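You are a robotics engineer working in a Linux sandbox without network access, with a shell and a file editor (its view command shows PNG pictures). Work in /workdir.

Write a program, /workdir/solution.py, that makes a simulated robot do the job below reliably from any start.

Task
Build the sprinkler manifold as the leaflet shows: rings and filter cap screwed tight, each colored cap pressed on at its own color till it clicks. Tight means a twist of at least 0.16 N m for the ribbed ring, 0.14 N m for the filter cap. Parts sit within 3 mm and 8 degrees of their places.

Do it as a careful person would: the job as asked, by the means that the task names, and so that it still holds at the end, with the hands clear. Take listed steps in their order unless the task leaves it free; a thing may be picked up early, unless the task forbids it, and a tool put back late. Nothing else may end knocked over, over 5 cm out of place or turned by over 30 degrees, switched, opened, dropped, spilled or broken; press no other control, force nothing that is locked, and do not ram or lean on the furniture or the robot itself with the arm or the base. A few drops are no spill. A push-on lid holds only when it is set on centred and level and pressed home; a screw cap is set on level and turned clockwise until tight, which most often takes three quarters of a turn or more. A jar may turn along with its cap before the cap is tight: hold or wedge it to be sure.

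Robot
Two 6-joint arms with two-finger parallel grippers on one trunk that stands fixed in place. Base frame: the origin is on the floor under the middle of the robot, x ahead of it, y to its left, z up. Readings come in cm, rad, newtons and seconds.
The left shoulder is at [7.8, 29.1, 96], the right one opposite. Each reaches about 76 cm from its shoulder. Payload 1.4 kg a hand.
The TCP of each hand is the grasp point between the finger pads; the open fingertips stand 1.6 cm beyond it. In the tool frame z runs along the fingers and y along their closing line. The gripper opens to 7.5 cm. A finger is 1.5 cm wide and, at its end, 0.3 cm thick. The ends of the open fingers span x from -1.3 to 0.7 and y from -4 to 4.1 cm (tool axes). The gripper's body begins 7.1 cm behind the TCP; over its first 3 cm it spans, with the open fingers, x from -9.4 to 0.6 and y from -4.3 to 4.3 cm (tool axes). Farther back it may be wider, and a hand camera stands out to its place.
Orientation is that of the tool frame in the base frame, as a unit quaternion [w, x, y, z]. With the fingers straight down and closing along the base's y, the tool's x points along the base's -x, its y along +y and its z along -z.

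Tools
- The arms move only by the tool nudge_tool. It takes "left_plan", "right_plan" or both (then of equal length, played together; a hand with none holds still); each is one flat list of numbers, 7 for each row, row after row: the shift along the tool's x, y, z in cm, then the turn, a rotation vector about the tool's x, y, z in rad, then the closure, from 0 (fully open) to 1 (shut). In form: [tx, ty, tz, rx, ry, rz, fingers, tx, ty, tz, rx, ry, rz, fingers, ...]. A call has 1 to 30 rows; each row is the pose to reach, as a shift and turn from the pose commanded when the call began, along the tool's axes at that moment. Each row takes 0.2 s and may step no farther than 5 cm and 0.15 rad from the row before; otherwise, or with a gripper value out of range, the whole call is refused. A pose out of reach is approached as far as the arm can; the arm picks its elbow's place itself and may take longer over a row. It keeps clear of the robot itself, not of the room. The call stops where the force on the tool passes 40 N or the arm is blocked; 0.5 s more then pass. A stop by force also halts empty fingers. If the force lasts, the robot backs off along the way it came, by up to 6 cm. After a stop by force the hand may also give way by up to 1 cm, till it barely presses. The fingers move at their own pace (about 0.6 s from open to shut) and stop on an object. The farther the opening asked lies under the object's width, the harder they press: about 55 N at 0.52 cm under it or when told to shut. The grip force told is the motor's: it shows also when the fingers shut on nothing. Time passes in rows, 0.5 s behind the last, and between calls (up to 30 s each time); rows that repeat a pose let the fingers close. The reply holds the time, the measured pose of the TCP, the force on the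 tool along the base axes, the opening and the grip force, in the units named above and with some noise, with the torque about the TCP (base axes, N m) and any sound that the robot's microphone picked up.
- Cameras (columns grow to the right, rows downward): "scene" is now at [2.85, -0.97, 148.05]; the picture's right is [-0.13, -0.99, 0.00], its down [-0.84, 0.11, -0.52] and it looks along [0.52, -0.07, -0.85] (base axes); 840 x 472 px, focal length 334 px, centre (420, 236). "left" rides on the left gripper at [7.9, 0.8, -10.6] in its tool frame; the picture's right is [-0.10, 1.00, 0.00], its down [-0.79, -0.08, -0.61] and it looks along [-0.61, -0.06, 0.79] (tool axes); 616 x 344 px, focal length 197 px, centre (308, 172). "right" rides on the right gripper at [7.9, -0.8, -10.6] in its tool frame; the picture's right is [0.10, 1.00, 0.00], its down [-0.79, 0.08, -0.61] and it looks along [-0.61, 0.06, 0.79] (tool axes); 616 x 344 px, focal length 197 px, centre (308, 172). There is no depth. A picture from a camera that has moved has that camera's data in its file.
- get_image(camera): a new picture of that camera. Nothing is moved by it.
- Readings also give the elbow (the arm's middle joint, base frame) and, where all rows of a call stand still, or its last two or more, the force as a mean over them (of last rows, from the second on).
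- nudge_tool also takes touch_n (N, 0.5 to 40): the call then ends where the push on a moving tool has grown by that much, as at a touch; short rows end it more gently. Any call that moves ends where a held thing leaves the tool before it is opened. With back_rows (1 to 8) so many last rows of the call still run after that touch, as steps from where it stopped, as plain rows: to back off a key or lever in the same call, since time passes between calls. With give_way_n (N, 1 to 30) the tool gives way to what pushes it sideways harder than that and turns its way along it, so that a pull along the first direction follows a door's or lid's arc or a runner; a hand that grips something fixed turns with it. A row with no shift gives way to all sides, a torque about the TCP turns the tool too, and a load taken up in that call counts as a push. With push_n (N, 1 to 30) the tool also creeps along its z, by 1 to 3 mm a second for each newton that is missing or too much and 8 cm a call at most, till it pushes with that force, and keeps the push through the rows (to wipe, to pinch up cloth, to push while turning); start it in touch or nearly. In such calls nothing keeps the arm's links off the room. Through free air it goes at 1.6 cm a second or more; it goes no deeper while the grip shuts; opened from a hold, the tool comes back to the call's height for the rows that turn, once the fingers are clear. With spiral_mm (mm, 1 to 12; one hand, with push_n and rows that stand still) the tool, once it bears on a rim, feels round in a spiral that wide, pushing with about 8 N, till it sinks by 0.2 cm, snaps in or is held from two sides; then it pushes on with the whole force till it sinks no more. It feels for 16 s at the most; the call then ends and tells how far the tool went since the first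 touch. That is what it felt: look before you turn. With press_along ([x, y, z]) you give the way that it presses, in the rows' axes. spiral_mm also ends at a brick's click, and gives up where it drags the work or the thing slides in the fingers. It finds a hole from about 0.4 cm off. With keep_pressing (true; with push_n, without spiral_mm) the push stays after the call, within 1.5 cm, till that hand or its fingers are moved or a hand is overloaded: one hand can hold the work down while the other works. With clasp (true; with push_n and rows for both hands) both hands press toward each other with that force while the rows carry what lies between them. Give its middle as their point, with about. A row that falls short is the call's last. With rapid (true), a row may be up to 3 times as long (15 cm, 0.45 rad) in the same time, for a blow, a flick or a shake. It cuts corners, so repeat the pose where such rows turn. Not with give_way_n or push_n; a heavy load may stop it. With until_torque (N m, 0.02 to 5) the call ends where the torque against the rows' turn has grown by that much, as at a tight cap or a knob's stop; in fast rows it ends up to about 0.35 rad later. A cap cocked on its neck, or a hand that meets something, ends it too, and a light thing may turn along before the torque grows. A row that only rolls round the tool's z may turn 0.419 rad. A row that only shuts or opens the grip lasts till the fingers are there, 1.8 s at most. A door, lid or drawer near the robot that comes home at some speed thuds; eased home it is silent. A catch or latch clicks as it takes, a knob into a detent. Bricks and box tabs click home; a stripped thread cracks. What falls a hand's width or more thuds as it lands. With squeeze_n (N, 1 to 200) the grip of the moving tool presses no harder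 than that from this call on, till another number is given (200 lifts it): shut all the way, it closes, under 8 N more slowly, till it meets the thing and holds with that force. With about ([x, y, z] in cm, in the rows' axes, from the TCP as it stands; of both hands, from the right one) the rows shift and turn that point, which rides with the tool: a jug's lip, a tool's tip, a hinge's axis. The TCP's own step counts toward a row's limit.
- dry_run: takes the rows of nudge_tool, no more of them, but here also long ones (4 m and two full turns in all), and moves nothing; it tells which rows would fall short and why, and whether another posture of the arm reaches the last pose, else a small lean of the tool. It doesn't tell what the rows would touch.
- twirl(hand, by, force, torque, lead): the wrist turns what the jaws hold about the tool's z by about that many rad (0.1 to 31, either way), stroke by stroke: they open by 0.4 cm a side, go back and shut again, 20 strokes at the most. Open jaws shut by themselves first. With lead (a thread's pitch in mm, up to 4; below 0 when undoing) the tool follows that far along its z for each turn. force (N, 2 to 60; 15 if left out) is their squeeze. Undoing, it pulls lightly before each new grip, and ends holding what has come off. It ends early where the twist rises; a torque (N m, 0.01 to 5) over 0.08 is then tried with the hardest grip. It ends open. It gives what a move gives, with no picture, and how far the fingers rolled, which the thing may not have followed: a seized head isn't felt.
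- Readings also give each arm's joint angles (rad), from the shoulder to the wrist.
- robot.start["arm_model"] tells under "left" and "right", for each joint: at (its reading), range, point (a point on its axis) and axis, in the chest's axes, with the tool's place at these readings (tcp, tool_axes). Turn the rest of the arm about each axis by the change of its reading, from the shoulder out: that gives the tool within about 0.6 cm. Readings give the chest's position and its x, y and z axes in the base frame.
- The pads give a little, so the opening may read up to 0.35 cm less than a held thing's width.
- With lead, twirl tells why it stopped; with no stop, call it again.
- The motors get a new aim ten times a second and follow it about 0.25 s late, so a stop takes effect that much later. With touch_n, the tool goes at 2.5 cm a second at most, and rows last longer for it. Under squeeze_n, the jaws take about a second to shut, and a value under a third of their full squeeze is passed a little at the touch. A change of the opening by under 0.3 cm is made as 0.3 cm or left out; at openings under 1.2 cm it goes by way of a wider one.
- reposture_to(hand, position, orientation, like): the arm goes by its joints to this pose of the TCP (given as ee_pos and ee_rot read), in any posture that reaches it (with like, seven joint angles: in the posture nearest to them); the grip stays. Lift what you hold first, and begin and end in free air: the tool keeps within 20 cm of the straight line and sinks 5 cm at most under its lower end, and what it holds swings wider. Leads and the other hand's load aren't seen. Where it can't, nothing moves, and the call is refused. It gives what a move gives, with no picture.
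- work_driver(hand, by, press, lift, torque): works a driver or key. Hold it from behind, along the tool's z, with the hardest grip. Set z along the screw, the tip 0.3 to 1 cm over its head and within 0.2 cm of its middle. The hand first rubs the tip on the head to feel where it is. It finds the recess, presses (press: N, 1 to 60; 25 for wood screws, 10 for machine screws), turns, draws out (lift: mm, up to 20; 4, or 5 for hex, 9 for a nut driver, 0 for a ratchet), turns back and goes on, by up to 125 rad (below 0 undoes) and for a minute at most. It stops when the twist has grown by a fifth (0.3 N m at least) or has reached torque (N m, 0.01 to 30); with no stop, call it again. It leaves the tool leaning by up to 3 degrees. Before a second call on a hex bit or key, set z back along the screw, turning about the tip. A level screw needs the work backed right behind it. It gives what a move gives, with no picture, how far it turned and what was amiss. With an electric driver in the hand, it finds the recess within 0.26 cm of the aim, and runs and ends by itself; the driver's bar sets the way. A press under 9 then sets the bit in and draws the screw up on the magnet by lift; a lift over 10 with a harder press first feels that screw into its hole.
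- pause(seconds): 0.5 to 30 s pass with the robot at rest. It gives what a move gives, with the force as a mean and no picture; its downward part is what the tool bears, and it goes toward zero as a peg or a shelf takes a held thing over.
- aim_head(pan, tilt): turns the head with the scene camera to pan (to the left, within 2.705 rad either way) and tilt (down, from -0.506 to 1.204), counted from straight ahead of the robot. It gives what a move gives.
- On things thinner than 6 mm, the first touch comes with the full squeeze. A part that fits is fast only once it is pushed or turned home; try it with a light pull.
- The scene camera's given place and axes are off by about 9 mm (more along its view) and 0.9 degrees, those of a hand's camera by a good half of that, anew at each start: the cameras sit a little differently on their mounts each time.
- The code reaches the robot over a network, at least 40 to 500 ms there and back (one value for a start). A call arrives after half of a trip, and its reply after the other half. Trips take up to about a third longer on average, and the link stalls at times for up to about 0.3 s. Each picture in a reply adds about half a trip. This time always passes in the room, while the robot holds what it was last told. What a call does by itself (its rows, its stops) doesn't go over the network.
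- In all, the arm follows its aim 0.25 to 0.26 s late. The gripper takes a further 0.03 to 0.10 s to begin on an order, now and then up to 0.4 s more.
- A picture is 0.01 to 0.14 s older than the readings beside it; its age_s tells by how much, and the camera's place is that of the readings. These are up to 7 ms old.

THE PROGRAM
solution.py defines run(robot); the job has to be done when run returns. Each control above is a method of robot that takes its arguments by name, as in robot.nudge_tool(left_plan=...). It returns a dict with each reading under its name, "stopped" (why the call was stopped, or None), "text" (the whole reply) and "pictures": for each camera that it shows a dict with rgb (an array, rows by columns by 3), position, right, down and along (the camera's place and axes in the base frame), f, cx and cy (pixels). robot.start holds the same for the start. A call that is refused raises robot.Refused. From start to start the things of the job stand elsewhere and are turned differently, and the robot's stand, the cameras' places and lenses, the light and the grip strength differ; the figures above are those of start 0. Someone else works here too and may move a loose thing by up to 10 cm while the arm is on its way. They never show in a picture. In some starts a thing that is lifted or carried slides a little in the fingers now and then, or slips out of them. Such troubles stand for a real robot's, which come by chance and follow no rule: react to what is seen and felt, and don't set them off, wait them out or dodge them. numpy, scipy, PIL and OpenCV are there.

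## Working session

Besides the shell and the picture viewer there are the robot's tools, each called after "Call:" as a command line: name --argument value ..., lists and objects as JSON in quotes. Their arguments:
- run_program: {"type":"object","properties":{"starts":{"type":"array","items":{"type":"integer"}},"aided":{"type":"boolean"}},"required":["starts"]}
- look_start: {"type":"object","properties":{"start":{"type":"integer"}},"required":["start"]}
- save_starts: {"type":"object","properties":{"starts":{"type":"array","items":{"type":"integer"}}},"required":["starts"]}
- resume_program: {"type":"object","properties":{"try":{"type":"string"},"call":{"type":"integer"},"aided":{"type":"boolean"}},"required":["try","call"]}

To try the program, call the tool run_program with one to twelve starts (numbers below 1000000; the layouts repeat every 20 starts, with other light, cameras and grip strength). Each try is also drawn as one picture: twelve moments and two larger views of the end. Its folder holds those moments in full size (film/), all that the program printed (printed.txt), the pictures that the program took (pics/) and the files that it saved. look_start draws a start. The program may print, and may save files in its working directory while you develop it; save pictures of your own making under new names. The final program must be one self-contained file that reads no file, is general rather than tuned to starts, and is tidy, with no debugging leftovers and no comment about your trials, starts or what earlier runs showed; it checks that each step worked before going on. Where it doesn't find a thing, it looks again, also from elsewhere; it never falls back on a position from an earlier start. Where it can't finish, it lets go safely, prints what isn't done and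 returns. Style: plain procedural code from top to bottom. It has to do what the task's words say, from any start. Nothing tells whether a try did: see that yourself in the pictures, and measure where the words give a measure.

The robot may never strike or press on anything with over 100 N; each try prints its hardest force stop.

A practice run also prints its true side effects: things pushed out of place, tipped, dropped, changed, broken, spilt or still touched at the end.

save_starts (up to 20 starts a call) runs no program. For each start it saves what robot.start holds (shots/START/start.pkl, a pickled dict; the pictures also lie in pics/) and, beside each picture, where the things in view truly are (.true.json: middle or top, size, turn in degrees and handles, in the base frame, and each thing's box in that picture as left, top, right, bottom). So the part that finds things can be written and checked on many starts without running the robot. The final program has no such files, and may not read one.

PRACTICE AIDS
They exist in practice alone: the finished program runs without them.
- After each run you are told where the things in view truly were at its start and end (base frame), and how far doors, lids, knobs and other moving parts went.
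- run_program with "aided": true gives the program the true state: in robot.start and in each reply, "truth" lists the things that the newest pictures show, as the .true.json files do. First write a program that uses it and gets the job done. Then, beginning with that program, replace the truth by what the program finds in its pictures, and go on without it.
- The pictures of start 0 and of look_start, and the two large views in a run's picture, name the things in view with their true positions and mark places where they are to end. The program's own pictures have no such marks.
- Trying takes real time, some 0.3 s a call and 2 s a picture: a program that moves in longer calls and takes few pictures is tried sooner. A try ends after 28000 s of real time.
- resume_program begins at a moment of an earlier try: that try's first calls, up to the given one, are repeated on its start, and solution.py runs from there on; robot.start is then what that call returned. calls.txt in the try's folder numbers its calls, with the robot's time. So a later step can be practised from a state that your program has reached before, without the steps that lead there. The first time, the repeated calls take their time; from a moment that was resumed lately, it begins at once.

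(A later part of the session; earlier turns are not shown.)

```bash
cd /workdir; cat src/10_model.py src/30_arm.py
```

```text
"""Builds the sprinkler manifold in the order of its leaflet.

All places are in the board's frame (cm): the origin is on the table under the middle of the
plate, x points from the labels to the white pipe, y towards the filter, z up.
"""
from contextlib import suppress
from itertools import permutations
from types import SimpleNamespace

import cv2
import numpy as np
from scipy.optimize import least_squares
from scipy.spatial.transform import Rotation

cv2.setNumThreads(1)

# ---------------------------------------------------------------- what the things look like

WOOD, OLIVE, GREEN, BLACK = (215, 170, 105), (90, 95, 45), (32, 70, 35), (32, 26, 20)
WHITE, BRASS, GREY, TAN = (235, 220, 198), (190, 120, 30), (112, 105, 94), (200, 146, 86)
STEEL, SHINE, WIRE, MESH, RUST = (150, 135, 110), (225, 220, 210), (190, 162, 138), (135, 113, 108), (120, 80, 25)
ZONE_COLOURS = {"red": (170, 35, 25), "blue": (50, 75, 125), "yellow": (210, 162, 35)}

# A loose part is a stack of tubes: foot, top, outer radius, inner radius, colour.
SHAPES = {
    "screen": [(0, 0.38, 1.22, 0.94, ZONE_COLOURS["blue"]), (0.38, 5.1, 1.2, 0.94, MESH),
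               (5.1, 5.48, 1.21, 0.94, ZONE_COLOURS["blue"])],
    "diaphragm": [(0.11, 0.4, 1.7, 0, BLACK), (0.4, 0.42, 1.31, 0.99, WHITE), (0.4, 1.52, 0.58, 0, WHITE)],
    "spring": [(0, 1.6, 0.85, 0.66, WIRE)],
    "bonnet": [(0.05, 0.52, 1.75, 0, BLACK), (0.52, 0.8, 2.22, 0, GREEN), (0.8, 2.05, 1.55, 0, GREEN),
               (2.05, 2.41, 1.33, 0, GREEN), (2.41, 2.6, 0.34, 0, RUST)],
    "filter cap": [(0, 2.65, 2.22, 0, GREY), (2.65, 2.94, 1.96, 0, GREY)],
    "ring": [(0, 1.04, 2.76, 2.37, BLACK), (1.04, 1.25, 2.76, 1.7, BLACK), (1.25, 1.41, 2.66, 1.7, BLACK)],
    "coil": [(0.02, 0.82, 1.34, 0.57, BLACK), (0.82, 2.04, 1.34, 0.57, TAN), (2.04, 2.81, 1.34, 0.57, BLACK),
             (2.81, 2.94, 1.24, 0.57, BLACK)],
    **{name + " cap": [(0, 1.22, 0.96, 0, rgb), (1.22, 1.36, 0.83, 0, rgb)] for name, rgb in ZONE_COLOURS.items()},
}
COUNTS = {kind: 3 if kind in ("diaphragm", "spring", "bonnet", "ring", "coil") else 1 for kind in SHAPES}

VALVE_Y = (4.31, -4.39, -13.09)
CUP_X, STEM_X, FILTER_Y = 1.6, -4.4, 13.31
PLATE_TOP, CUP_FLOOR, CUP_TOP, STEM_FOOT, STEM_TOP = 1.2, 5.2, 6.1, 4.8, 8.7
THREAD_LEAD = 0.3
X_AXIS, Y_AXIS, UP = np.eye(3)


def tube(base, axis, length, radius, hole, rgb):
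    return np.array([*base, *axis, length, radius, hole, *rgb])


def post(x, y, foot, top, radius, hole, rgb):
    return tube((x, y, foot), UP, top - foot, radius, hole, rgb)


def part_tubes(kind, foot, axis=UP):
    return np.array([tube(foot + a * axis, axis, b - a, *rest) for a, b, *rest in SHAPES[kind]])


def bare_board():
    """The board as tubes and as boxes (low corner, high corner, colour)."""
    pipe_x, pipe_z = 7.39, 2.79
    tubes = [post(CUP_X, FILTER_Y, PLATE_TOP, 6.14, 1.78, 1.35, BLACK),
             post(CUP_X, FILTER_Y, PLATE_TOP, PLATE_TOP + 0.1, 1.35, 0, BLACK),
             tube((pipe_x, -16.65, pipe_z), Y_AXIS, FILTER_Y + 16.65, 1.24, 0, WHITE),
             tube((pipe_x, -16.66, pipe_z), Y_AXIS, 1.6, 1.51, 0, WHITE),
             tube((3.1, FILTER_Y, pipe_z), X_AXIS, pipe_x - 3.1, 1.24, 0, WHITE),
             tube((CUP_X, 14.8, pipe_z), Y_AXIS, 2.02, 1.05, 0, BLACK),
             tube((CUP_X, 16.82, pipe_z), Y_AXIS, 1.18, 1.3, 0, BRASS)]
    boxes = [[-9.88, -18.1, 0, 9.88, 18.1, PLATE_TOP, *OLIVE]]
    for y, rgb in zip(VALVE_Y, ZONE_COLOURS.values()):
        boxes.append([-9.61, y - 3.03, PLATE_TOP, -7.74, y + 3.03, PLATE_TOP + 0.02, *rgb])
        tubes += [post(CUP_X, y, PLATE_TOP, CUP_FLOOR, 2.01, 0, GREEN),
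                  post(CUP_X, y, CUP_FLOOR, CUP_TOP, 2.31, 1.89, GREEN),
                  post(CUP_X, y, CUP_FLOOR, CUP_FLOOR + 0.01, 0.68, 0, BLACK),
                  post(STEM_X, y, pipe_z, STEM_FOOT, 1.24, 0, GREEN),
                  post(STEM_X, y, STEM_FOOT, STEM_TOP - 0.08, 0.49, 0, STEEL),
                  post(STEM_X, y, STEM_TOP - 0.08, STEM_TOP, 0.43, 0, SHINE),
                  tube((-6.27, y, pipe_z), X_AXIS, 10.88, 1.37, 0, GREEN),
                  tube((-7.43, y, pipe_z), X_AXIS, 1.16, 0.95, 0, BRASS),
                  tube((pipe_x, y - 1.7, pipe_z), Y_AXIS, 3.4, 1.51, 0, WHITE),
                  tube((4.61, y, pipe_z), X_AXIS, pipe_x - 4.61, 1.51, 0, WHITE)]
    return np.array(tubes), np.array(boxes)


BOARD_TUBES, BOARD_BOXES = bare_board()
NO_BOXES = BOARD_BOXES[:0]

# A finger's sections along the tool's z: z, lowest x, highest x, thickness.
FINGER = np.array([(1.6, -0.43, 0.69, 0.24), (0.35, -1.58, 0.71, 0.45), (-1.2, -2.57, 0.74, 0.71),
                   (-5.0, -5.2, 0.81, 2.22), (-6.3, -7.5, 0.81, 2.3)])
FULL_OPENING = 7.5


# ---------------------------------------------------------------- small geometry

inv = np.linalg.inv


def unit(v):
    return v / np.linalg.norm(v, axis=-1, keepdims=True)


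def turn(vectors):
    return Rotation.from_rotvec(vectors).as_matrix()


def turn_of(matrices):
    return Rotation.from_matrix(matrices).as_rotvec()


def spin(axis, angles):
    return turn(np.multiply.outer(angles, axis))


def cross(a, b):
    return a[..., [1, 2, 0]] * b[..., [2, 0, 1]] - a[..., [2, 0, 1]] * b[..., [1, 2, 0]]


def grid(*axes):
    return np.stack(np.meshgrid(*axes, indexing="ij"), -1).reshape(-1, len(axes))


def pose_of(position, rotation=np.eye(3)):
    position = np.asarray(position, float)
    pose = np.zeros(np.broadcast_shapes(position.shape[:-1], rotation.shape[:-2]) + (4, 4))
    pose[..., :3, :3], pose[..., :3, 3], pose[..., 3, 3] = rotation, position, 1
    return pose


def motion_pose(motion):
    return pose_of(motion[..., :3], turn(motion[..., 3:]))


def motion_between(a, b):
    """The shift and turn, along the outer axes, that lead from pose a to pose b."""
    return np.concatenate([b[..., :3, 3] - a[..., :3, 3], turn_of(b[..., :3, :3] @ a[..., :3, :3].swapaxes(-1, -2))], -1)


def moved(pose, motion):
    return pose_of(pose[..., :3, 3] + motion[..., :3], turn(motion[..., 3:]) @ pose[..., :3, :3])


def placed(pose, points):
    return points @ pose[..., :3, :3].swapaxes(-1, -2) + (pose[..., None, :3, 3] if pose.ndim > 2 else pose[:3, 3])


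# ---------------------------------------------------------------- the arms

SIDES = {"left": 1, "right": -1}
ARM_LINKS = np.array([(0, 26.4), (-6, 24.5), (0, 7.4)])
WRIST_TO_TCP = np.array([4.4, 0, 16.62])
FINGERS_DOWN = np.diag([-1.0, 1, -1])
JOINT_LOW = np.array([-2.0, -1.4, 0.42, -1.45, -1.4, -1.95])
JOINT_HIGH = np.array([2.0, 1.95, 2.9, 1.45, 1.4, 1.95])
# How far the true arm may differ from its readings: its base, its joints, its hand.
ERROR_SIZES = np.r_[1.5, 1.5, 1.5, 0.012, 0.012, 0.03, [0.05] * 6, [0.25] * 3, [0.01] * 3]


def forward(q):
    """The tool's pose in the arm's own frame."""
    pitch = np.cumsum(q[..., 1:4], -1)
    out = 2 + np.cos(pitch) @ ARM_LINKS[:, 0] + np.sin(pitch) @ ARM_LINKS[:, 1]
    up = np.cos(pitch) @ ARM_LINKS[:, 1] - np.sin(pitch) @ ARM_LINKS[:, 0]
    rotation = spin(UP, q[..., 0]) @ spin(Y_AXIS, pitch[..., 2]) @ spin(X_AXIS, q[..., 4]) @ spin(UP, q[..., 5])
    return pose_of(np.stack([out * np.cos(q[..., 0]), out * np.sin(q[..., 0]), up], -1) + rotation @ WRIST_TO_TCP, rotation)


def inverse(pose):
    """The joint angles for a pose; out of reach, those of the stretched arm."""
    wrist = pose[..., :3, 3] - pose[..., :3, :3] @ WRIST_TO_TCP
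    swing = np.arctan2(wrist[..., 1], wrist[..., 0])
    m = spin(UP, -swing) @ pose[..., :3, :3]
    pitch = np.arctan2(m[..., 0, 2], m[..., 2, 2]) % (2 * np.pi)
    upper, fore, last = np.linalg.norm(ARM_LINKS, axis=1)
    out, up = np.hypot(wrist[..., 0], wrist[..., 1]) - 2 - last * np.sin(pitch), wrist[..., 2] - last * np.cos(pitch)
    bend = np.arccos(np.clip((out ** 2 + up ** 2 - upper ** 2 - fore ** 2) / (2 * upper * fore), -1, 1))
    shoulder = np.arctan2(out, up) - np.arctan2(fore * np.sin(bend), upper + fore * np.cos(bend))
    elbow = bend - np.arctan2(*ARM_LINKS[1])
    return np.stack([swing, shoulder, elbow, pitch - shoulder - elbow, -np.arcsin(np.clip(m[..., 1, 2], -1, 1)),
                     np.arctan2(m[..., 1, 0], m[..., 1, 1])], -1)


def tool_pose(arm, q, errors=None):
    """Where the tool truly is at these readings."""
    e = arm.errors if errors is None else errors
    return moved(arm.base @ motion_pose(e[:6]) @ forward(q + e[6:12]) @ motion_pose(e[12:]), arm.trim)


def joints_for(arm, pose):
    """The readings at which the tool truly has this pose."""
    e = arm.errors
    return inverse(inv(arm.base @ motion_pose(e[:6])) @ moved(pose, -arm.trim) @ inv(motion_pose(e[12:]))) - e[6:12]


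def true_joints(arm, pose):
    origin = arm.base.copy()
    origin[:3, 3] += (tool_pose(arm, arm.first_q) - arm.base @ forward(arm.first_q))[:3, 3]
    return inverse(inv(origin) @ pose)


def body_room(arm, q):
    """How far the wrist and the camera are from the robot's own body."""
    wrist, camera = np.moveaxis(placed(arm.origin @ forward(q), np.array([-WRIST_TO_TCP, arm.mount[:3, 3]])), -2, 0)
    return np.min([wrist[..., 0] - 24.2 + np.maximum(wrist[..., 2] - 103, 0) + 3 * np.maximum(np.abs(wrist[..., 1]) - 42, 0),
                   camera[..., 0] - 19 + 3 * np.maximum(camera[..., 2] - 85, 0) + 3 * np.maximum(np.abs(camera[..., 1]) - 45, 0),
                   np.linalg.norm((camera - arm.origin[:3, 3])[..., :2], axis=-1) - 10], axis=0)


def joint_room(arm, pose):
    """The least angle that a joint has left at this pose; below zero, the arm cannot stand so."""
    q = np.array([joints_for(arm, pose), true_joints(arm, pose)])
    return np.minimum(np.minimum(q - JOINT_LOW, JOINT_HIGH - q).min((0, -1)), body_room(arm, q[0]) / 12)


def here(arm):
    return tool_pose(arm, arm.q)


def aimed(arm):
    return tool_pose(arm, arm.aim)


def distance_from(arm, position):
    return np.linalg.norm((position - arm.base[:3, 3])[..., :2], axis=-1)


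def facing(arm, position, tilt, yaw=0.0, roll=0.0):
    """The tool at this place, its fingers tilted away from the arm's base (and by yaw to the left)."""
    away = np.asarray(position, float) - arm.base[:3, 3]
    bearing = np.arctan2(away[..., 1], away[..., 0]) + yaw
    return pose_of(position, spin(UP, bearing) @ spin(-Y_AXIS, tilt) @ FINGERS_DOWN @ spin(UP, roll))


def read_pose(reading, name):
    rotation = Rotation.from_quat(np.roll(reading[name + "_ee_rot"], -1)).as_matrix()
    return pose_of(reading[name + "_ee_pos"], rotation)


def make_arm(name, start, room):
    origin, view = pose_of([6, 30 * SIDES[name], 96]), make_view(start["pictures"][name])
    mount = inv(read_pose(start, name)) @ pose_of(view.C, view.R)
    arm = SimpleNamespace(name=name, origin=origin, base=room @ origin, given_mount=mount, mount=mount,
                          errors=np.zeros(len(ERROR_SIZES)), trim=np.zeros(6), sightings=[], closure=0.0, held=None,
                          aim_known=False)
    take_reading(arm, start)
    arm.first_q = arm.aim = arm.q
    return arm


def take_reading(arm, reading):
    arm.q = inverse(inv(arm.origin) @ read_pose(reading, arm.name))
    arm.opening, arm.joint_readings = reading[arm.name + "_opening"], list(reading[arm.name + "_joint angles"])
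    arm.force = np.array(reading.get(arm.name + "_mean force", reading[arm.name + "_ft_force"]))
    arm.moment = np.array(reading[arm.name + "_moment"])


def send(job, arm, joints, hold=2, **options):
    """Plays rows of joint angles, with the arm's closure, and holds the last a little; tells whether they ran to the end."""
    rows = motion_between(np.eye(4), inv(forward(arm.aim)) @ forward(np.array(list(joints) + [joints[-1]] * hold)))
    plan = np.c_[rows, np.full(len(rows), arm.closure)]
    reply = job.robot.nudge_tool(**{arm.name + "_plan": plan.ravel().tolist()}, **options)
    take_reading(arm, reply)
    job.sounds += reply["text"].partition("heard:")[2].split()
    out_of_reach = "out of reach" in reply["text"]
    done = not reply["stopped"] and not (out_of_reach and np.linalg.norm((forward(arm.q) - forward(joints[-1]))[:3, 3]) > 0.4)
    arm.aim = joints[-1] if done else arm.q
    arm.aim_known &= done and not out_of_reach
    job.event(reply, not done and not reply["stopped"])
    if "push_n" in options and done:
        renew_aim(job, arm)
    return done


def renew_aim(job, arm):
    """Commands the present pose outright, since a stop or a steady push leaves the commanded one unknown."""
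    pose, arm.aim, arm.aim_known = arm.origin @ forward(arm.q), arm.q, False
    with suppress(job.robot.Refused):
        take_reading(arm, job.robot.reposture_to(hand=arm.name, position=pose[:3, 3].tolist(), like=arm.joint_readings,
                                                 orientation=np.roll(Rotation.from_matrix(pose[:3, :3]).as_quat(), 1).tolist()))
        arm.aim_known = True
    job.say("renew", arm.aim_known, (forward(arm.q) - forward(arm.aim))[:3, 3])


def rows_along(arm, joints, step):
    """Of a dense path of joint angles, rows that are short enough for the robot to follow."""
    poses = tool_pose(arm, joints)
    motions = motion_between(poses[:-1], poses[1:])
    sizes = np.max([np.linalg.norm(motions[:, :3], axis=1) / step, np.linalg.norm(motions[:, 3:], axis=1) / 0.11,
                    np.abs(np.diff(joints, axis=0)).max(1) / 0.16,
                    np.abs(np.diff(true_joints(arm, poses) - joints, axis=0)).max(1) / 0.02], axis=0)
    along = np.r_[0, np.cumsum(sizes + 1e-6)]
    return np.array([np.interp(np.linspace(0, along[-1], int(along[-1]) + 2)[1:], along, q) for q in joints.T]).T


def play(job, arm, joints, step=3.5, **options):
    rows = rows_along(arm, joints, step)
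    return all(send(job, arm, chunk, **options) for chunk in np.array_split(rows, len(rows) // 27 + 1))


def straight(arm, a, b):
    return joints_for(arm, moved(a, np.linspace(0, motion_between(a, b), 12)))


def move(job, arm, pose, step=1.0, **options):
    return play(job, arm, straight(arm, aimed(arm), pose), step, **options)


def set_jaws(job, arm, opening, **options):
    arm.closure = float(np.clip(1 - opening / FULL_OPENING, 0, 1))
    send(job, arm, [arm.aim], **options)


# ---------------------------------------------------------------- the hand cameras

def finger_corners(opening, side):
    z, low, high, thickness = FINGER.T
    return np.array([np.c_[x, side * (opening / 2 + 0.05 + y), z] for x in (low, high) for y in (0 * z, thickness)])


def take_picture(job, arm):
    """A new picture of the hand's camera, in the tool's frame."""
    reply = job.robot.get_image(camera=arm.name)
    job.sounds += reply["text"].partition("heard:")[2].split()
    view = make_view(reply["pictures"][arm.name])
    arm.q = inverse(inv(arm.origin) @ pose_of(view.C, view.R) @ inv(arm.given_mount))
    view.C, view.R = arm.mount[:3, 3], arm.mount[:3, :3]
    return view


def fit_mount(arm, view):
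    """Finds where the camera truly sits, around its given place, from the outline of the fingers."""
    points, tangents = [], []
    for side in (-1, 1):
        inner, _, flat, outer = finger_corners(arm.opening, side)
        corners = np.vstack([outer[3::-1], flat[0], inner[:3]])
        for a, b, count in zip(corners, corners[1:], (12, 8, 3, 1, 3, 4, 8)):
            points += list(a + (b - a) * (np.arange(count)[:, None] + 0.5) / count)
            tangents += [side * unit(b - a)] * count
    points, tangents, fits = np.array(points), np.array(tangents), []

    def find_edges(motion):
        shifted = view.C + motion[:3] + (points - view.C) @ turn(motion[3:]).T
        return shifted, normals_of(view, shifted, tangents), np.tile([-100.0, -90, -70], (len(points), 1))

    for guess in arm.given_mount @ pose_of(grid([-0.7, 0, 0.7], [-0.7, 0, 0.7], np.linspace(-1.8, 1.8, 5))):
        view.C, view.R = guess[:3, 3], guess[:3, :3]
        fit = fit_motion(view, find_edges, view.C, spread(0.5, 0.009), (10, 7, 5, 3, 2, 2))
        other = carried(view, fit.motion, view.C)
        fits.append(SimpleNamespace(mount=pose_of(other.C, other.R), count=fit.count))
    return max(fits, key=lambda fit: fit.count)


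def placed_view(arm, view):
    """The picture as placed by the arm's calibration, with the hand masked out."""
    hidden, camera = view.hidden.copy(), here(arm) @ arm.mount
    view.C, view.R = arm.mount[:3, 3], arm.mount[:3, :3]
    for corners in (finger_corners(arm.opening, -1), finger_corners(arm.opening, 1), grid([-9.4, 0.9], [-5, 5], [-6.3, -9])):
        cv2.fillConvexPoly(hidden, cv2.convexHull(project(view, corners.reshape(-1, 3)).astype(np.int32)), 1)
    return SimpleNamespace(**{**vars(view), "C": camera[:3, 3], "R": camera[:3, :3], "hidden": cv2.dilate(hidden, np.ones((5, 5)))})


def hand_view(job, arm):
    return placed_view(arm, take_picture(job, arm))


def calibrate(arm):
    """Fits the arm's errors to all the poses at which its camera has seen the board."""
    q, cameras, weights = map(np.array, zip(*arm.sightings))
    seen, arm.trim = cameras @ inv(arm.mount), np.zeros(6)

    def misses(errors):
        return np.r_[(weights @ motion_between(seen, tool_pose(arm, q, errors))[..., None]).ravel(), errors / ERROR_SIZES]

    arm.errors = least_squares(misses, arm.errors, x_scale=ERROR_SIZES, loss="soft_l1", f_scale=2, max_nfev=6).x


def sight_board(job, arm, view, learn=True):
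    """Fits the view to the board and corrects the arm's calibration by it; tells whether it fitted."""
    pivot, tubes = here(arm)[:3, 3], board_tubes(job)
    if len(arm.sightings) < 3:
        for size, count, blur in ((0.03, 3 if arm.sightings else 6, 4.0), (0.01, 3, 2.0)):
            steps = np.arange(-count, count + 1) * size
            turns = grid(steps, steps, steps)
            coarse_fit(view, np.c_[view.C - turn(turns) @ view.C, turns], blur)
        fit = fit_camera(view, tubes, pivot, spread(2.0, 0.06), (8, 6, 4, 3, 2))
    else:
        fit = fit_camera(view, tubes, pivot, spread(0.4, 0.015), (8, 5, 3, 2))
    if fit.count < 80 or fit.share < 0.45:
        return False
    if learn:
        covariance = 4 * inv(fit.information + spread(5, 0.2)) + inv(spread(0.06, 0.003))
        arm.sightings.append((arm.q, pose_of(view.C, view.R), np.linalg.cholesky(inv(covariance)).T))
        calibrate(arm)
    arm.trim = np.zeros(6)
    arm.trim = motion_between(here(arm), pose_of(view.C, view.R) @ inv(arm.mount))
    return True
```

```bash
cd /workdir; cat src/50_handle.py
```

```text
# ---------------------------------------------------------------- taking a part

# How high above a part's foot the fingertips take it, its radius there, and the squeeze.
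GRIPS = {"screen": (4.3, 1.25, 30), "diaphragm": (0.55, 0.59, 55), "spring": (0.55, 0.85, 45), "bonnet": (1.15, 1.53, 55),
         "filter cap": (1.0, 2.26, 45), "ring": (0.35, 2.75, 45), "coil": (1.3, 1.33, 55),
         **{name + " cap": (0.35, 0.94, 50) for name in ZONE_COLOURS}}
PAD = np.array([0, 0, 1.05])
TILTS, YAWS = np.arange(-0.2, 1.11, 0.05), np.arange(-1.5, 1.51, 0.1)


def grip_poses(arm, kind, foot):
    """All the ways to hold a part that stands at foot, by tilt and yaw."""
    tilt, yaw = grid(TILTS, YAWS).T
    poses = facing(arm, foot + np.outer(GRIPS[kind][0] + 0.55 * np.cos(tilt) + 0.69 * np.abs(np.sin(tilt)), UP), tilt, yaw)
    return poses @ pose_of(-PAD)


def merits(arm, poses, opening, tubes, rise=2):
    """How good these poses are to work in and to rise from; those out of reach or too close to things get minus infinity."""
    room = np.minimum(joint_room(arm, poses), joint_room(arm, raised(poses, rise)))
    gap = np.full(len(poses), -1.0)
    if (room > 0).any():
        gap[room > 0] = clearance(poses[room > 0], hand_balls(arm, opening), tubes)
    away = unit((poses[:, :3, 3] - arm.base[:3, 3]) * [1, 1, 0])
    merit = 3 * np.minimum(room, 0.15) + np.minimum(room, 0.45) + 2 * np.minimum(gap, 0.3)
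    return np.where(gap > 0, merit - 0.5 * np.arccos(-poses[:, 2, 2].clip(-1, 1)) - 0.3 * (poses[:, :3, 1] * away).sum(1) ** 2, -np.inf)


def jaw_width(kind):
    return 2 * GRIPS[kind][1] + min(2 * GRIPS[kind][1], 1.7)


def misses_at(job, part):
    """The grips that have failed where this part stands."""
    return [miss for miss in job.misses if np.linalg.norm(miss[:2, 3] - part.at[:2]) < 2]


def grip_merits(job, arm, part):
    """All the grips on a loose part, and their merits; it counts against one if it has failed or the board blocks the view."""
    poses, middle = grip_poses(arm, part.kind, part.at), part.at + 0.5 * UP
    merit = merits(arm, poses, jaw_width(part.kind), obstacles(job, part))
    for height, cost in ((0, 0.1), (2, 0.2), (5, 1.0)):
        merit -= cost * (cast(middle, unit(raised(poses @ arm.mount, height)[:, :3, 3] - middle), board_tubes(job), BOARD_BOXES)[0] < 1e3)
    for miss in misses_at(job, part):
        merit -= 0.25 * (np.linalg.norm(motion_between(miss, poses)[:, 3:], axis=1) < 0.25)
    return poses, merit


def choose_grip(job, arm, part, goal, rise=2):
    """The best grip that serves both where the part stands and at its goal, and its merit."""
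    poses, merit = grip_merits(job, arm, part)
    there = merits(arm, grip_poses(arm, part.kind, goal), 2 * GRIPS[part.kind][1] + 0.6, obstacles(job, part), rise)
    merit += there.reshape(len(TILTS), -1).max(1).repeat(len(YAWS))
    return poses[merit.argmax()], merit.max()


def silhouettes(view, around):
    """The picture with all made black that is finely striped, or greyer than the wood around this point."""
    shades, box = tones(view.rgb), np.ones((5, 5))
    wood = np.median(sample(shades, project(view, rim(around, UP, 1.8, 40))[None])[0], axis=0)
    stripes = cv2.morphologyEx(shades[..., 0], cv2.MORPH_CLOSE, box) - cv2.morphologyEx(shades[..., 0], cv2.MORPH_OPEN, box)
    odd = np.clip(np.maximum(stripes / 0.25, (wood[1] - shades[..., 1]) / 0.35) - 0.3, 0, 1)
    odd = cv2.GaussianBlur(cv2.morphologyEx(odd.astype(np.float32), cv2.MORPH_CLOSE, np.ones((3, 3))), (0, 0), 0.7)
    return SimpleNamespace(**{**vars(view), "rgb": (1 - odd[..., None]) * np.float32(WOOD)})


def part_edges(view, kind, pose, around, outlined):
    """The edges by which a part is measured: those between its colours, or its mere outline."""
    foot, axis = pose[:3, 3], pose[:3, 2]
    own = np.array([tube(foot, axis, HEIGHT[kind], RADIUS[kind], 0, (1, 1, 1))]) if outlined else part_tubes(kind, foot, axis)
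    points, normals, steps = clear_edges(view, *outline(view, own, NO_BOXES, 1.5), np.vstack([own, around]), BOARD_BOXES, False)
    keep = np.linalg.norm(steps, axis=1) > (280 if outlined else 0)
    return points[keep], normals[keep], steps[keep]


def fit_part(job, view, kind, pose, prior, reaches):
    """Fits a part, expected with its foot and axis at pose, to the picture; a spring over the table by its outline."""
    around, pivot = board_tubes(job), pose[:3, 3] + pose[:3, 2] * HEIGHT[kind] / 2
    outlined = kind == "spring" and pivot[2] < CUP_FLOOR
    view = mask_tubes(silhouettes(view, pose[:3, 3]), job.walls) if outlined else view

    def shifted(motion):
        return pose_of(pivot + motion[:3], turn(motion[3:])) @ pose_of(-pivot) @ pose

    fit = fit_motion(view, lambda motion: part_edges(view, kind, shifted(motion), around, outlined), pivot, prior, reaches)
    fit.pose = shifted(fit.motion)
    return fit


def settle(job, arm, pose, tolerance, tries=4):
    """Moves to the pose, and aims off against what the joints' friction leaves."""
    aim = pose
    for _ in range(tries):
        done = move(job, arm, aim)
        miss = (here(arm) - pose)[:3, 3]
        if not done or np.linalg.norm(miss * [1, 1, 0.3]) < tolerance:
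            break
        aim = pose_of(-np.clip(0.5 * miss + 0.3 * (pose - aim)[:3, 3], -0.25, 0.25)) @ pose


def downward(arm):
    return (-here(arm)[2, :3]).tolist()


def lower(job, arm, depth, force=4):
    """Goes down in short steps by this much, or till the tool bears on something; tells whether it does."""
    start, height = aimed(arm), here(arm)[2, 3]
    for down in np.linspace(0, depth, int(depth / 0.22) + 2)[1:]:
        if not move(job, arm, raised(start, -down)) or arm.force[2] > force or here(arm)[2, 3] > height - down + 0.5:
            return True
    return False


def held_foot(arm):
    return here(arm) @ arm.held.pose


def is_small(kind):
    """Tells whether a part is too small to tell its distance by its size."""
    return RADIUS[kind] < 1


def measure_held(job, arm, view):
    """Fits the held part to the picture, also as if it had slid down; tells whether it fitted."""
    kind, tool, foot = arm.held.kind, here(arm)[:3, :3], held_foot(arm)
    sight = unit(foot[:3, 3] - view.C)
    prior = np.zeros((6, 6))
    prior[:3, :3] = np.eye(3) / 0.4 ** 2 + np.outer(sight, sight) * is_small(kind) / 0.15 ** 2
    prior[3:, 3:] = tool @ np.diag(np.array([0.01, 0.03, 0.01]) ** -2) @ tool.T
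    fit = fit_part(job, view, kind, foot, prior, (7, 5, 3, 2, 2))
    for slide in np.arange(0.5, HEIGHT[kind] - GRIPS[kind][0] + 0.5, 0.5) if fit.share < 0.6 else ():
        other = fit_part(job, view, kind, raised(foot, -slide), prior, (5, 4, 3, 2, 2))
        fit = other if other.share > max(fit.share + 0.1, 0.55) else fit
    job.note("held", arm, view, kind, fit)
    if fit.share > 0.45:
        arm.held.pose = inv(here(arm)) @ fit.pose
    return fit.share > 0.45


def holds(arm):
    return abs(arm.opening - 2 * GRIPS[arm.held.kind][1] + 0.1) < 0.35


def weigh_in(arm, part, seen, information):
    """Weighs a measurement into the part's place; what it says of the height goes to the arm."""
    part.doubt = inv(inv(part.doubt) + information)
    at = part.at + part.doubt @ information @ (seen - part.at)
    part.at = at * [1, 1, 0]
    arm.trim[2] -= at[2]


def sight_part(job, arm, part, view):
    """Measures a part on the table; tells whether the picture agrees that it stands there."""
    sight = unit(part.at + HEIGHT[part.kind] / 2 * UP - view.C)
    along, prior = np.outer(sight, sight), spread(0.4, 0.002)
    prior[:3, :3] += along / (0.1 if is_small(part.kind) else 0.4) ** 2
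    fit = fit_part(job, view, part.kind, pose_of(part.at), prior, (7, 4, 3, 2, 2))
    job.note("table", arm, view, part.kind, fit)
    if fit.share > 0.22:
        information = (np.eye(3) - along) / 0.05 ** 2 + along / (3 if is_small(part.kind) else 0.35) ** 2
        weigh_in(arm, part, fit.pose[:3, 3], information * min(fit.count / 25, 1) ** 2)
    return fit.share > 0.22 or fit.expected <= 30


def feel_height(job, arm, part, goal):
    """Sets the open fingertips lightly on the table, or on the part's brim, unless they might meet something else."""
    floor = max([top for _, top, radius, *_ in SHAPES[part.kind] if radius > arm.opening / 2 + 0.3], default=0)
    balls, low = hand_balls(arm, arm.opening), raised(goal, floor - GRIPS[part.kind][0])
    if clearance(low[None], balls, obstacles(job, part), -2.0 * (balls[:, 2] > 0))[0] < 0.25:
        return
    settle(job, arm, raised(goal, 2), 0.15, 2)
    move(job, arm, raised(aimed(arm), -1.7))
    if lower(job, arm, 2, max(arm.force[2], 0) + 4):
        tips = placed(here(arm), np.vstack([finger_corners(arm.opening, side)[:, 0] for side in (-1, 1)]))
        job.say("touch", part.kind, (tips[:, 2].min() - floor).round(2), arm.force.round(), arm.trim[2].round(2), np.arccos(-here(arm)[2, 2].clip(-1)).round(2))
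        weigh_in(arm, part, part.at + (tips[:, 2].min() - floor) * UP, np.outer(UP, UP) / 0.1 ** 2)


def approach(job, arm, part, grip):
    """Brings the open jaws round the part, picture by picture; tells whether they are there."""
    grip, arm.closure = pose_of(-part.at) @ grip, 1 - jaw_width(part.kind) / FULL_OPENING
    if not travel(job, arm, drawn_in(arm, raised(pose_of(part.at) @ grip, 6))):
        return False
    view = look_at_board(job, arm)
    found = locate(view, fixtures(job), part.kind, part.at)
    if found is None or np.linalg.norm(found - part.at) > 2.5:
        return False
    part.at, part.doubt = found, np.diag([1, 1, min(0.1 + 0.015 * from_plate(found), 0.35)]) ** 2
    for height in (2, 0, 0, 0, None):
        if not sight_part(job, arm, part, view):
            return False
        miss = np.linalg.norm((here(arm) - pose_of(part.at) @ grip)[:3, 3])
        if miss < 0.17 or height is None:
            return miss < 0.45
        part.doubt += np.eye(3) * (0.04 + 0.012 * miss) ** 2
        if height and GRIPS[part.kind][1] < 1:
            feel_height(job, arm, part, pose_of(part.at) @ grip)
        settle(job, arm, raised(pose_of(part.at) @ grip, height), 0.08)
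        view = hand_view(job, arm)


def pick(job, arm, part, grip):
    """Takes the part from the table with this grip and lifts it; tells whether it is in the hand."""
    if not approach(job, arm, part, grip):
        return False
    arm.held = SimpleNamespace(kind=part.kind, pose=inv(here(arm)) @ pose_of(part.at))
    arm.held.pose[1, 3] = 0
    set_jaws(job, arm, 0, squeeze_n=GRIPS[part.kind][2], hold=4)
    if not holds(arm):
        let_go(job, arm, 0.8)
        return False
    job.loose = [other for other in job.loose if other is not part]
    move(job, arm, raised(here(arm), 2))
    measure_held(job, arm, hand_view(job, arm))
    return holds(arm)


def plan_rake(job, arm, part):
    """The best way to draw a far part into reach: its merit, the pose with a shut fingertip over an edge, and the pull."""
    away, tubes = unit((part.at - arm.base[:3, 3]) * [1, 1, 0]), obstacles(job, part)
    _, top, radius, hole, _ = [piece for piece in SHAPES[part.kind] if piece[2] > 0.5][-1]
    tilt, roll = grid(np.arange(0.7, 1.16, 0.05), [-np.pi / 2, np.pi / 2]).T
    tips = np.tile(part.at + (0.6 + (-hole if hole > 1.2 else radius)) * away + top * UP, (len(tilt), 1))
    poses, plans = facing(arm, tips, tilt, 0.0, roll) @ pose_of([0, 0, -FINGER[0, 0]]), [(-np.inf, None, None)]
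    for angle in (0, -0.5, 0.5):
        merit = merits(arm, poses, 0, tubes) - tilt - abs(angle) / 2
        for length in range(1, 10):
            pull = -length * spin(UP, angle) @ away
            merit = np.minimum(merit, merits(arm, pose_of(pull) @ poses, 0, tubes) - tilt)
            if merit.max() == -np.inf or room_at(job, part.at + pull, part) < RADIUS[part.kind] + 0.5:
                break
            grip = merits(arm, grip_poses(arm, part.kind, part.at + 0.75 * pull), jaw_width(part.kind), tubes).max()
            plans.append((merit.max() + np.clip(grip, -1, 1) + 0.1 * min(length, 4) - 0.01 * length, poses[merit.argmax()], pull))
    return max(plans, key=lambda plan: plan[0])


def rake(job, arm, part, pose, pull):
    """Draws the part over the table under a fingertip; tells whether it was where expected."""
    arm.closure, pose = 1.0, pose_of(-part.at) @ pose
    if not travel(job, arm, drawn_in(arm, raised(pose_of(part.at) @ pose, 4), 3)):
        return False
    for height in (1.5, 0.6):
        found = locate(look_at_board(job, arm), fixtures(job), part.kind, part.at)
        job.say("rake", found, here(arm)[:3, 3])
        if found is None or np.linalg.norm(found - part.at) > 2.5:
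            return False
        part.at = found
        settle(job, arm, raised(pose_of(part.at) @ pose, height), 0.15, 2)
    stroke = pose_of(np.outer(np.r_[np.zeros(8), np.linspace(0, 1, 16)], pull)) @ aimed(arm)
    send(job, arm, joints_for(arm, stroke), push_n=1, press_along=downward(arm))
    job.say("raked", here(arm)[:3, 3], stroke[0, :3, 3], arm.force)
    move(job, arm, raised(aimed(arm), 5))
    part.at = part.at + (here(arm) - stroke[0])[:3, 3] * [1, 1, 0]
    return True


# ---------------------------------------------------------------- putting a part in its place

HOVER = 0.3


def carrying_poses(arm, foot):
    """The tool's poses, all around, at which the held part stands upright at foot."""
    axis = arm.held.pose[:3, 2]
    level = pose_of(arm.held.pose[:3, 3], np.array([unit(cross(Y_AXIS, axis)), unit(cross(axis, cross(Y_AXIS, axis))), axis]).T)
    return pose_of(foot, spin(UP, np.arange(0, 2 * np.pi, 0.05))) @ inv(level)


def carrying_pose(arm, foot):
    """Of those poses, the one nearest to the present one."""
    now = held_foot(arm)
    upright = turn(cross(now[:3, 2], UP)) @ now[:3, :3]
    return pose_of(foot, upright) @ inv(arm.held.pose)


def best_carrying(job, arm, foot, rise):
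    """Of those poses, the one with the highest merit, and that merit."""
    poses = carrying_poses(arm, foot)
    merit = merits(arm, poses, arm.opening + 0.6, obstacles(job), rise)
    return poses[merit.argmax() if merit.max() > -np.inf else joint_room(arm, raised(poses, rise)).argmax()], merit.max()


def carry(job, arm, foot, rise):
    """Brings the held part to this height above foot, from the best side; tells whether it got there."""
    goal = raised(best_carrying(job, arm, foot, rise)[0], rise)
    return any(arm.opening > 0.5 and travel(job, arm, goal) for _ in range(2))


def let_go(job, arm, gap=0.5, rise=3):
    arm.closure = 1 - min(arm.opening + 2 * gap, FULL_OPENING) / FULL_OPENING
    send(job, arm, [arm.aim, arm.aim, arm.q], hold=2)
    move(job, arm, raised(here(arm), rise))
    arm.held = None


def set_down(job, arm, spot):
    """Stands the held part on the table; tells whether it got there."""
    carry(job, arm, spot, 2)
    arrived = arm.opening > 0.5
    if arrived:
        measure_held(job, arm, hand_view(job, arm))
        move(job, arm, carrying_pose(arm, spot + 0.5 * UP))
        lower(job, arm, 1.8, 3)
        job.note("down", arm)
        job.loose.insert(0, SimpleNamespace(kind=arm.held.kind, at=held_foot(arm)[:3, 3] * [1, 1, 0]))
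    let_go(job, arm)
    return arrived


def look_at_board(job, arm, learn=False):
    """Corrects the arm's place by a picture of the board; gives the picture as then placed."""
    picture = take_picture(job, arm)
    view = placed_view(arm, picture)
    if arm.held:
        view = mask_tubes(view, part_tubes(arm.held.kind, *held_foot(arm)[:3, [3, 2]].T), 7)
    sight_board(job, arm, view, learn)
    return placed_view(arm, picture)


def hover(job, arm, step, height):
    """Brings the held part over its place, with its foot at this height; tells whether it is there."""
    if not carry(job, arm, step.at, step.rise):
        return False
    view, target = look_at_board(job, arm, learn=True), np.r_[step.at[:2], height]
    measured = step.kind != "spring" and measure_held(job, arm, view)
    if not holds(arm) or not (measured or is_small(step.kind)):
        return False
    if step.clear > step.entry:
        settle(job, arm, carrying_pose(arm, np.r_[step.at[:2], step.clear + 0.4]), 0.1, 2)
    settle(job, arm, carrying_pose(arm, target), 0.04, 2)
    look_at_board(job, arm)
    settle(job, arm, carrying_pose(arm, target), 0.04)
    return holds(arm) and np.linalg.norm(held_foot(arm)[:3, 3] - target) < 0.5


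def feel_round(job, arm, width):
    send(job, arm, [arm.aim], push_n=6, spiral_mm=width, press_along=downward(arm))


def aim_anew(job, arm, step, view, attempt):
    """Measures the held part where it rests on the rim, lifts it, and aims again, a little aside each time."""
    if step.kind != "spring":
        measure_held(job, arm, view)
    foot = held_foot(arm)
    sight, drop = foot[:3, 3] - view.C, step.entry - foot[2, 3]
    if abs(drop) < 0.5:
        arm.held.pose = inv(here(arm)) @ pose_of(sight * drop / min(sight[2], -0.5 * np.linalg.norm(sight))) @ foot
    job.say("anew", round(drop, 2), held_foot(arm)[:3, 3] - step.at)
    move(job, arm, raised(here(arm), max(drop, 0) + 0.6))
    if not arm.aim_known:
        renew_aim(job, arm)
    aside = 0.1 * np.sqrt(attempt) * spin(UP, 2.4 * attempt) @ X_AXIS
    target = np.r_[step.at[:2], step.entry + HOVER] + aside
    settle(job, arm, carrying_pose(arm, target), 0.04, 1)
    look_at_board(job, arm)
    settle(job, arm, carrying_pose(arm, target), 0.04)


def insert(job, arm, step):
    """Lowers the held part into its place; a short one feels round for the way when it bears early. Tells whether it is in."""
    if not hover(job, arm, step, step.entry + HOVER):
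        return False
    inside, short = min((step.at[2] + step.entry) / 2 + 0.05, step.at[2] + 0.8), HEIGHT[step.kind] < 4
    for attempt in range(3 if short else 9):
        job.note("above", arm, at=step.at)
        bears = lower(job, arm, HOVER + 0.8, 5 if short else 3.5) and held_foot(arm)[2, 3] > (inside if short else step.entry - 0.4)
        if bears and short:
            feel_round(job, arm, 4 + attempt)
        if step.at[2] + 1.2 < held_foot(arm)[2, 3] < step.entry - 0.35:
            move(job, arm, raised(aimed(arm), step.at[2] + 0.5 - held_foot(arm)[2, 3]), step=0.5, touch_n=14)
        if arm.force[2] < 5 and (short or not bears):
            lower(job, arm, max(held_foot(arm)[2, 3] - step.at[2], 0) + 0.7, 5)
        view = look_at_board(job, arm)
        job.note("seen", arm, view, step.kind, at=step.at)
        if not holds(arm):
            break
        if held_foot(arm)[2, 3] < inside and np.linalg.norm(held_foot(arm)[:2, 3] - step.at[:2]) < 1:
            return True
        aim_anew(job, arm, step, view, attempt)
    return False


def put_in(job, arm, step):
    if not insert(job, arm, step):
        return False
    let_go(job, arm, 0.25)
    return True


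# ---------------------------------------------------------------- screwing and pressing

TIGHT, SCREWING_SQUEEZE, HARDEST_PRESS = 0.33, 22, 34


def stroke_range(job, arm, kind, foot):
    """The longest run of grips, at one tilt, round a part on the board; from its anticlockwise end on."""
    poses = grip_poses(arm, kind, foot)
    good = (merits(arm, poses, 2 * GRIPS[kind][1] + 1.2, obstacles(job)) > -np.inf) & (joint_room(arm, poses) > 0.08)
    poses, good = poses.reshape(len(TILTS), len(YAWS), 4, 4)[:, ::-1], good.reshape(len(TILTS), -1)[:, ::-1]
    runs = [(k, run[row[run]]) for k, row in enumerate(good) for run in np.split(np.arange(len(row)), np.flatnonzero(~row))]
    k, run = max(runs, key=lambda r: min(len(r[1]), 21) - 20 * abs(TILTS[r[0]]) - 100 * (len(r[1]) < 6))
    spare = max(len(run) - 21, 0) // 2
    return poses[k, run[spare:len(run) - spare]]


def turned(pose, centre, angles):
    """The pose, turned about the upright line through centre."""
    return pose_of(centre, spin(UP, angles)) @ pose_of(-centre) @ pose


def start_thread(job, arm, step):
    """Sets the held part on its thread and gives it a first turn; gives that angle, or 0 if it does not sit."""
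    if not hover(job, arm, step, step.entry + 0.6):
        return 0
    for width in (3, 4, None):
        lower(job, arm, 2)
        job.note("landed", arm, look_at_board(job, arm), step.kind, at=step.at)
        if held_foot(arm)[2, 3] < step.entry + (0.2 if width == 3 else 0.3):
            break
        if width is None:
            return 0
        feel_round(job, arm, width)
    first = turned(aimed(arm), held_foot(arm)[:3, 3], np.linspace(0, -0.6, 13))
    count = max(np.argmin(np.r_[merits(arm, first, arm.opening, obstacles(job)) > -np.inf, False]), 2)
    play(job, arm, joints_for(arm, raised(first, -np.linspace(0, 0.08, 13))[:count]))
    if arm.force[2] < 3:
        lower(job, arm, 0.4, 3)
    job.note("started", arm, at=step.at)
    return 0.05 * count


def screw_on(job, arm, step):
    """Turns the held part clockwise onto its thread, in strokes, until it is tight; tells whether it is."""
    total, width = start_thread(job, arm, step), 2 * GRIPS[step.kind][1] + 1.0
    if not total:
        return False
    arm.held = None
    set_jaws(job, arm, width, hold=3)
    poses = stroke_range(job, arm, step.kind, np.r_[step.at[:2], step.entry])
    at, twist = len(poses) // 2, 0
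    travel(job, arm, raised(poses[at], 0.5))
    look_at_board(job, arm)
    while total < 25 and twist < TIGHT:
        stroke = raised(poses, -min(THREAD_LEAD * total / (2 * np.pi), step.entry - step.at[2]))
        play(job, arm, np.vstack([arm.aim, joints_for(arm, stroke[at::-1])]))
        set_jaws(job, arm, 0, squeeze_n=SCREWING_SQUEEZE, hold=4)
        if abs(arm.opening - width + 1.1) > 0.5:
            break
        play(job, arm, joints_for(arm, raised(stroke, -np.linspace(0.03, 0.12, len(stroke)))), until_torque=TIGHT)
        at, twist = np.abs(motion_between(stroke, aimed(arm))[:, 5]).argmin(), arm.moment[2]
        total += 0.1 * at + 0.05
        if at < len(stroke) - 2:
            send(job, arm, joints_for(arm, turned(aimed(arm), step.at, np.array([-0.035, -0.07]))))
            twist = max(twist, arm.moment[2])
        job.say("stroke", round(total, 1), at, len(stroke), round(twist, 2), arm.opening, arm.force.round())
        set_jaws(job, arm, width, hold=3)
    let_go(job, arm, max(width - arm.opening, 0) / 2)
    return twist >= TIGHT


def clicked(job):
    return any(sound.startswith(("snap", "click")) for sound in job.sounds)


def press(job, arm, hardest):
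    """Bears down harder and harder until there is a click."""
    for _ in range(16):
        if clicked(job) or arm.force[2] > hardest or not move(job, arm, raised(aimed(arm), -0.15)):
            break
        job.say("press", here(arm)[:3, 3], arm.force.round(), job.sounds)
    move(job, arm, here(arm))


def press_on(job, arm, step):
    """Sets the held cap on its stem and presses it home, at last with shut fingertips; tells whether it clicked."""
    job.sounds = []
    if not insert(job, arm, step):
        return False
    press(job, arm, 22)
    let_go(job, arm)
    if not clicked(job):
        set_jaws(job, arm, 0, hold=4)
        over = pose_of(step.at + (HEIGHT[step.kind] + 0.7) * UP, here(arm)[:3, :3]) @ pose_of([0, 0, -FINGER[0, 0]])
        look_at_board(job, arm)
        settle(job, arm, over, 0.08)
        press(job, arm, HARDEST_PRESS)
        move(job, arm, raised(here(arm), 3))
    return clicked(job)
```

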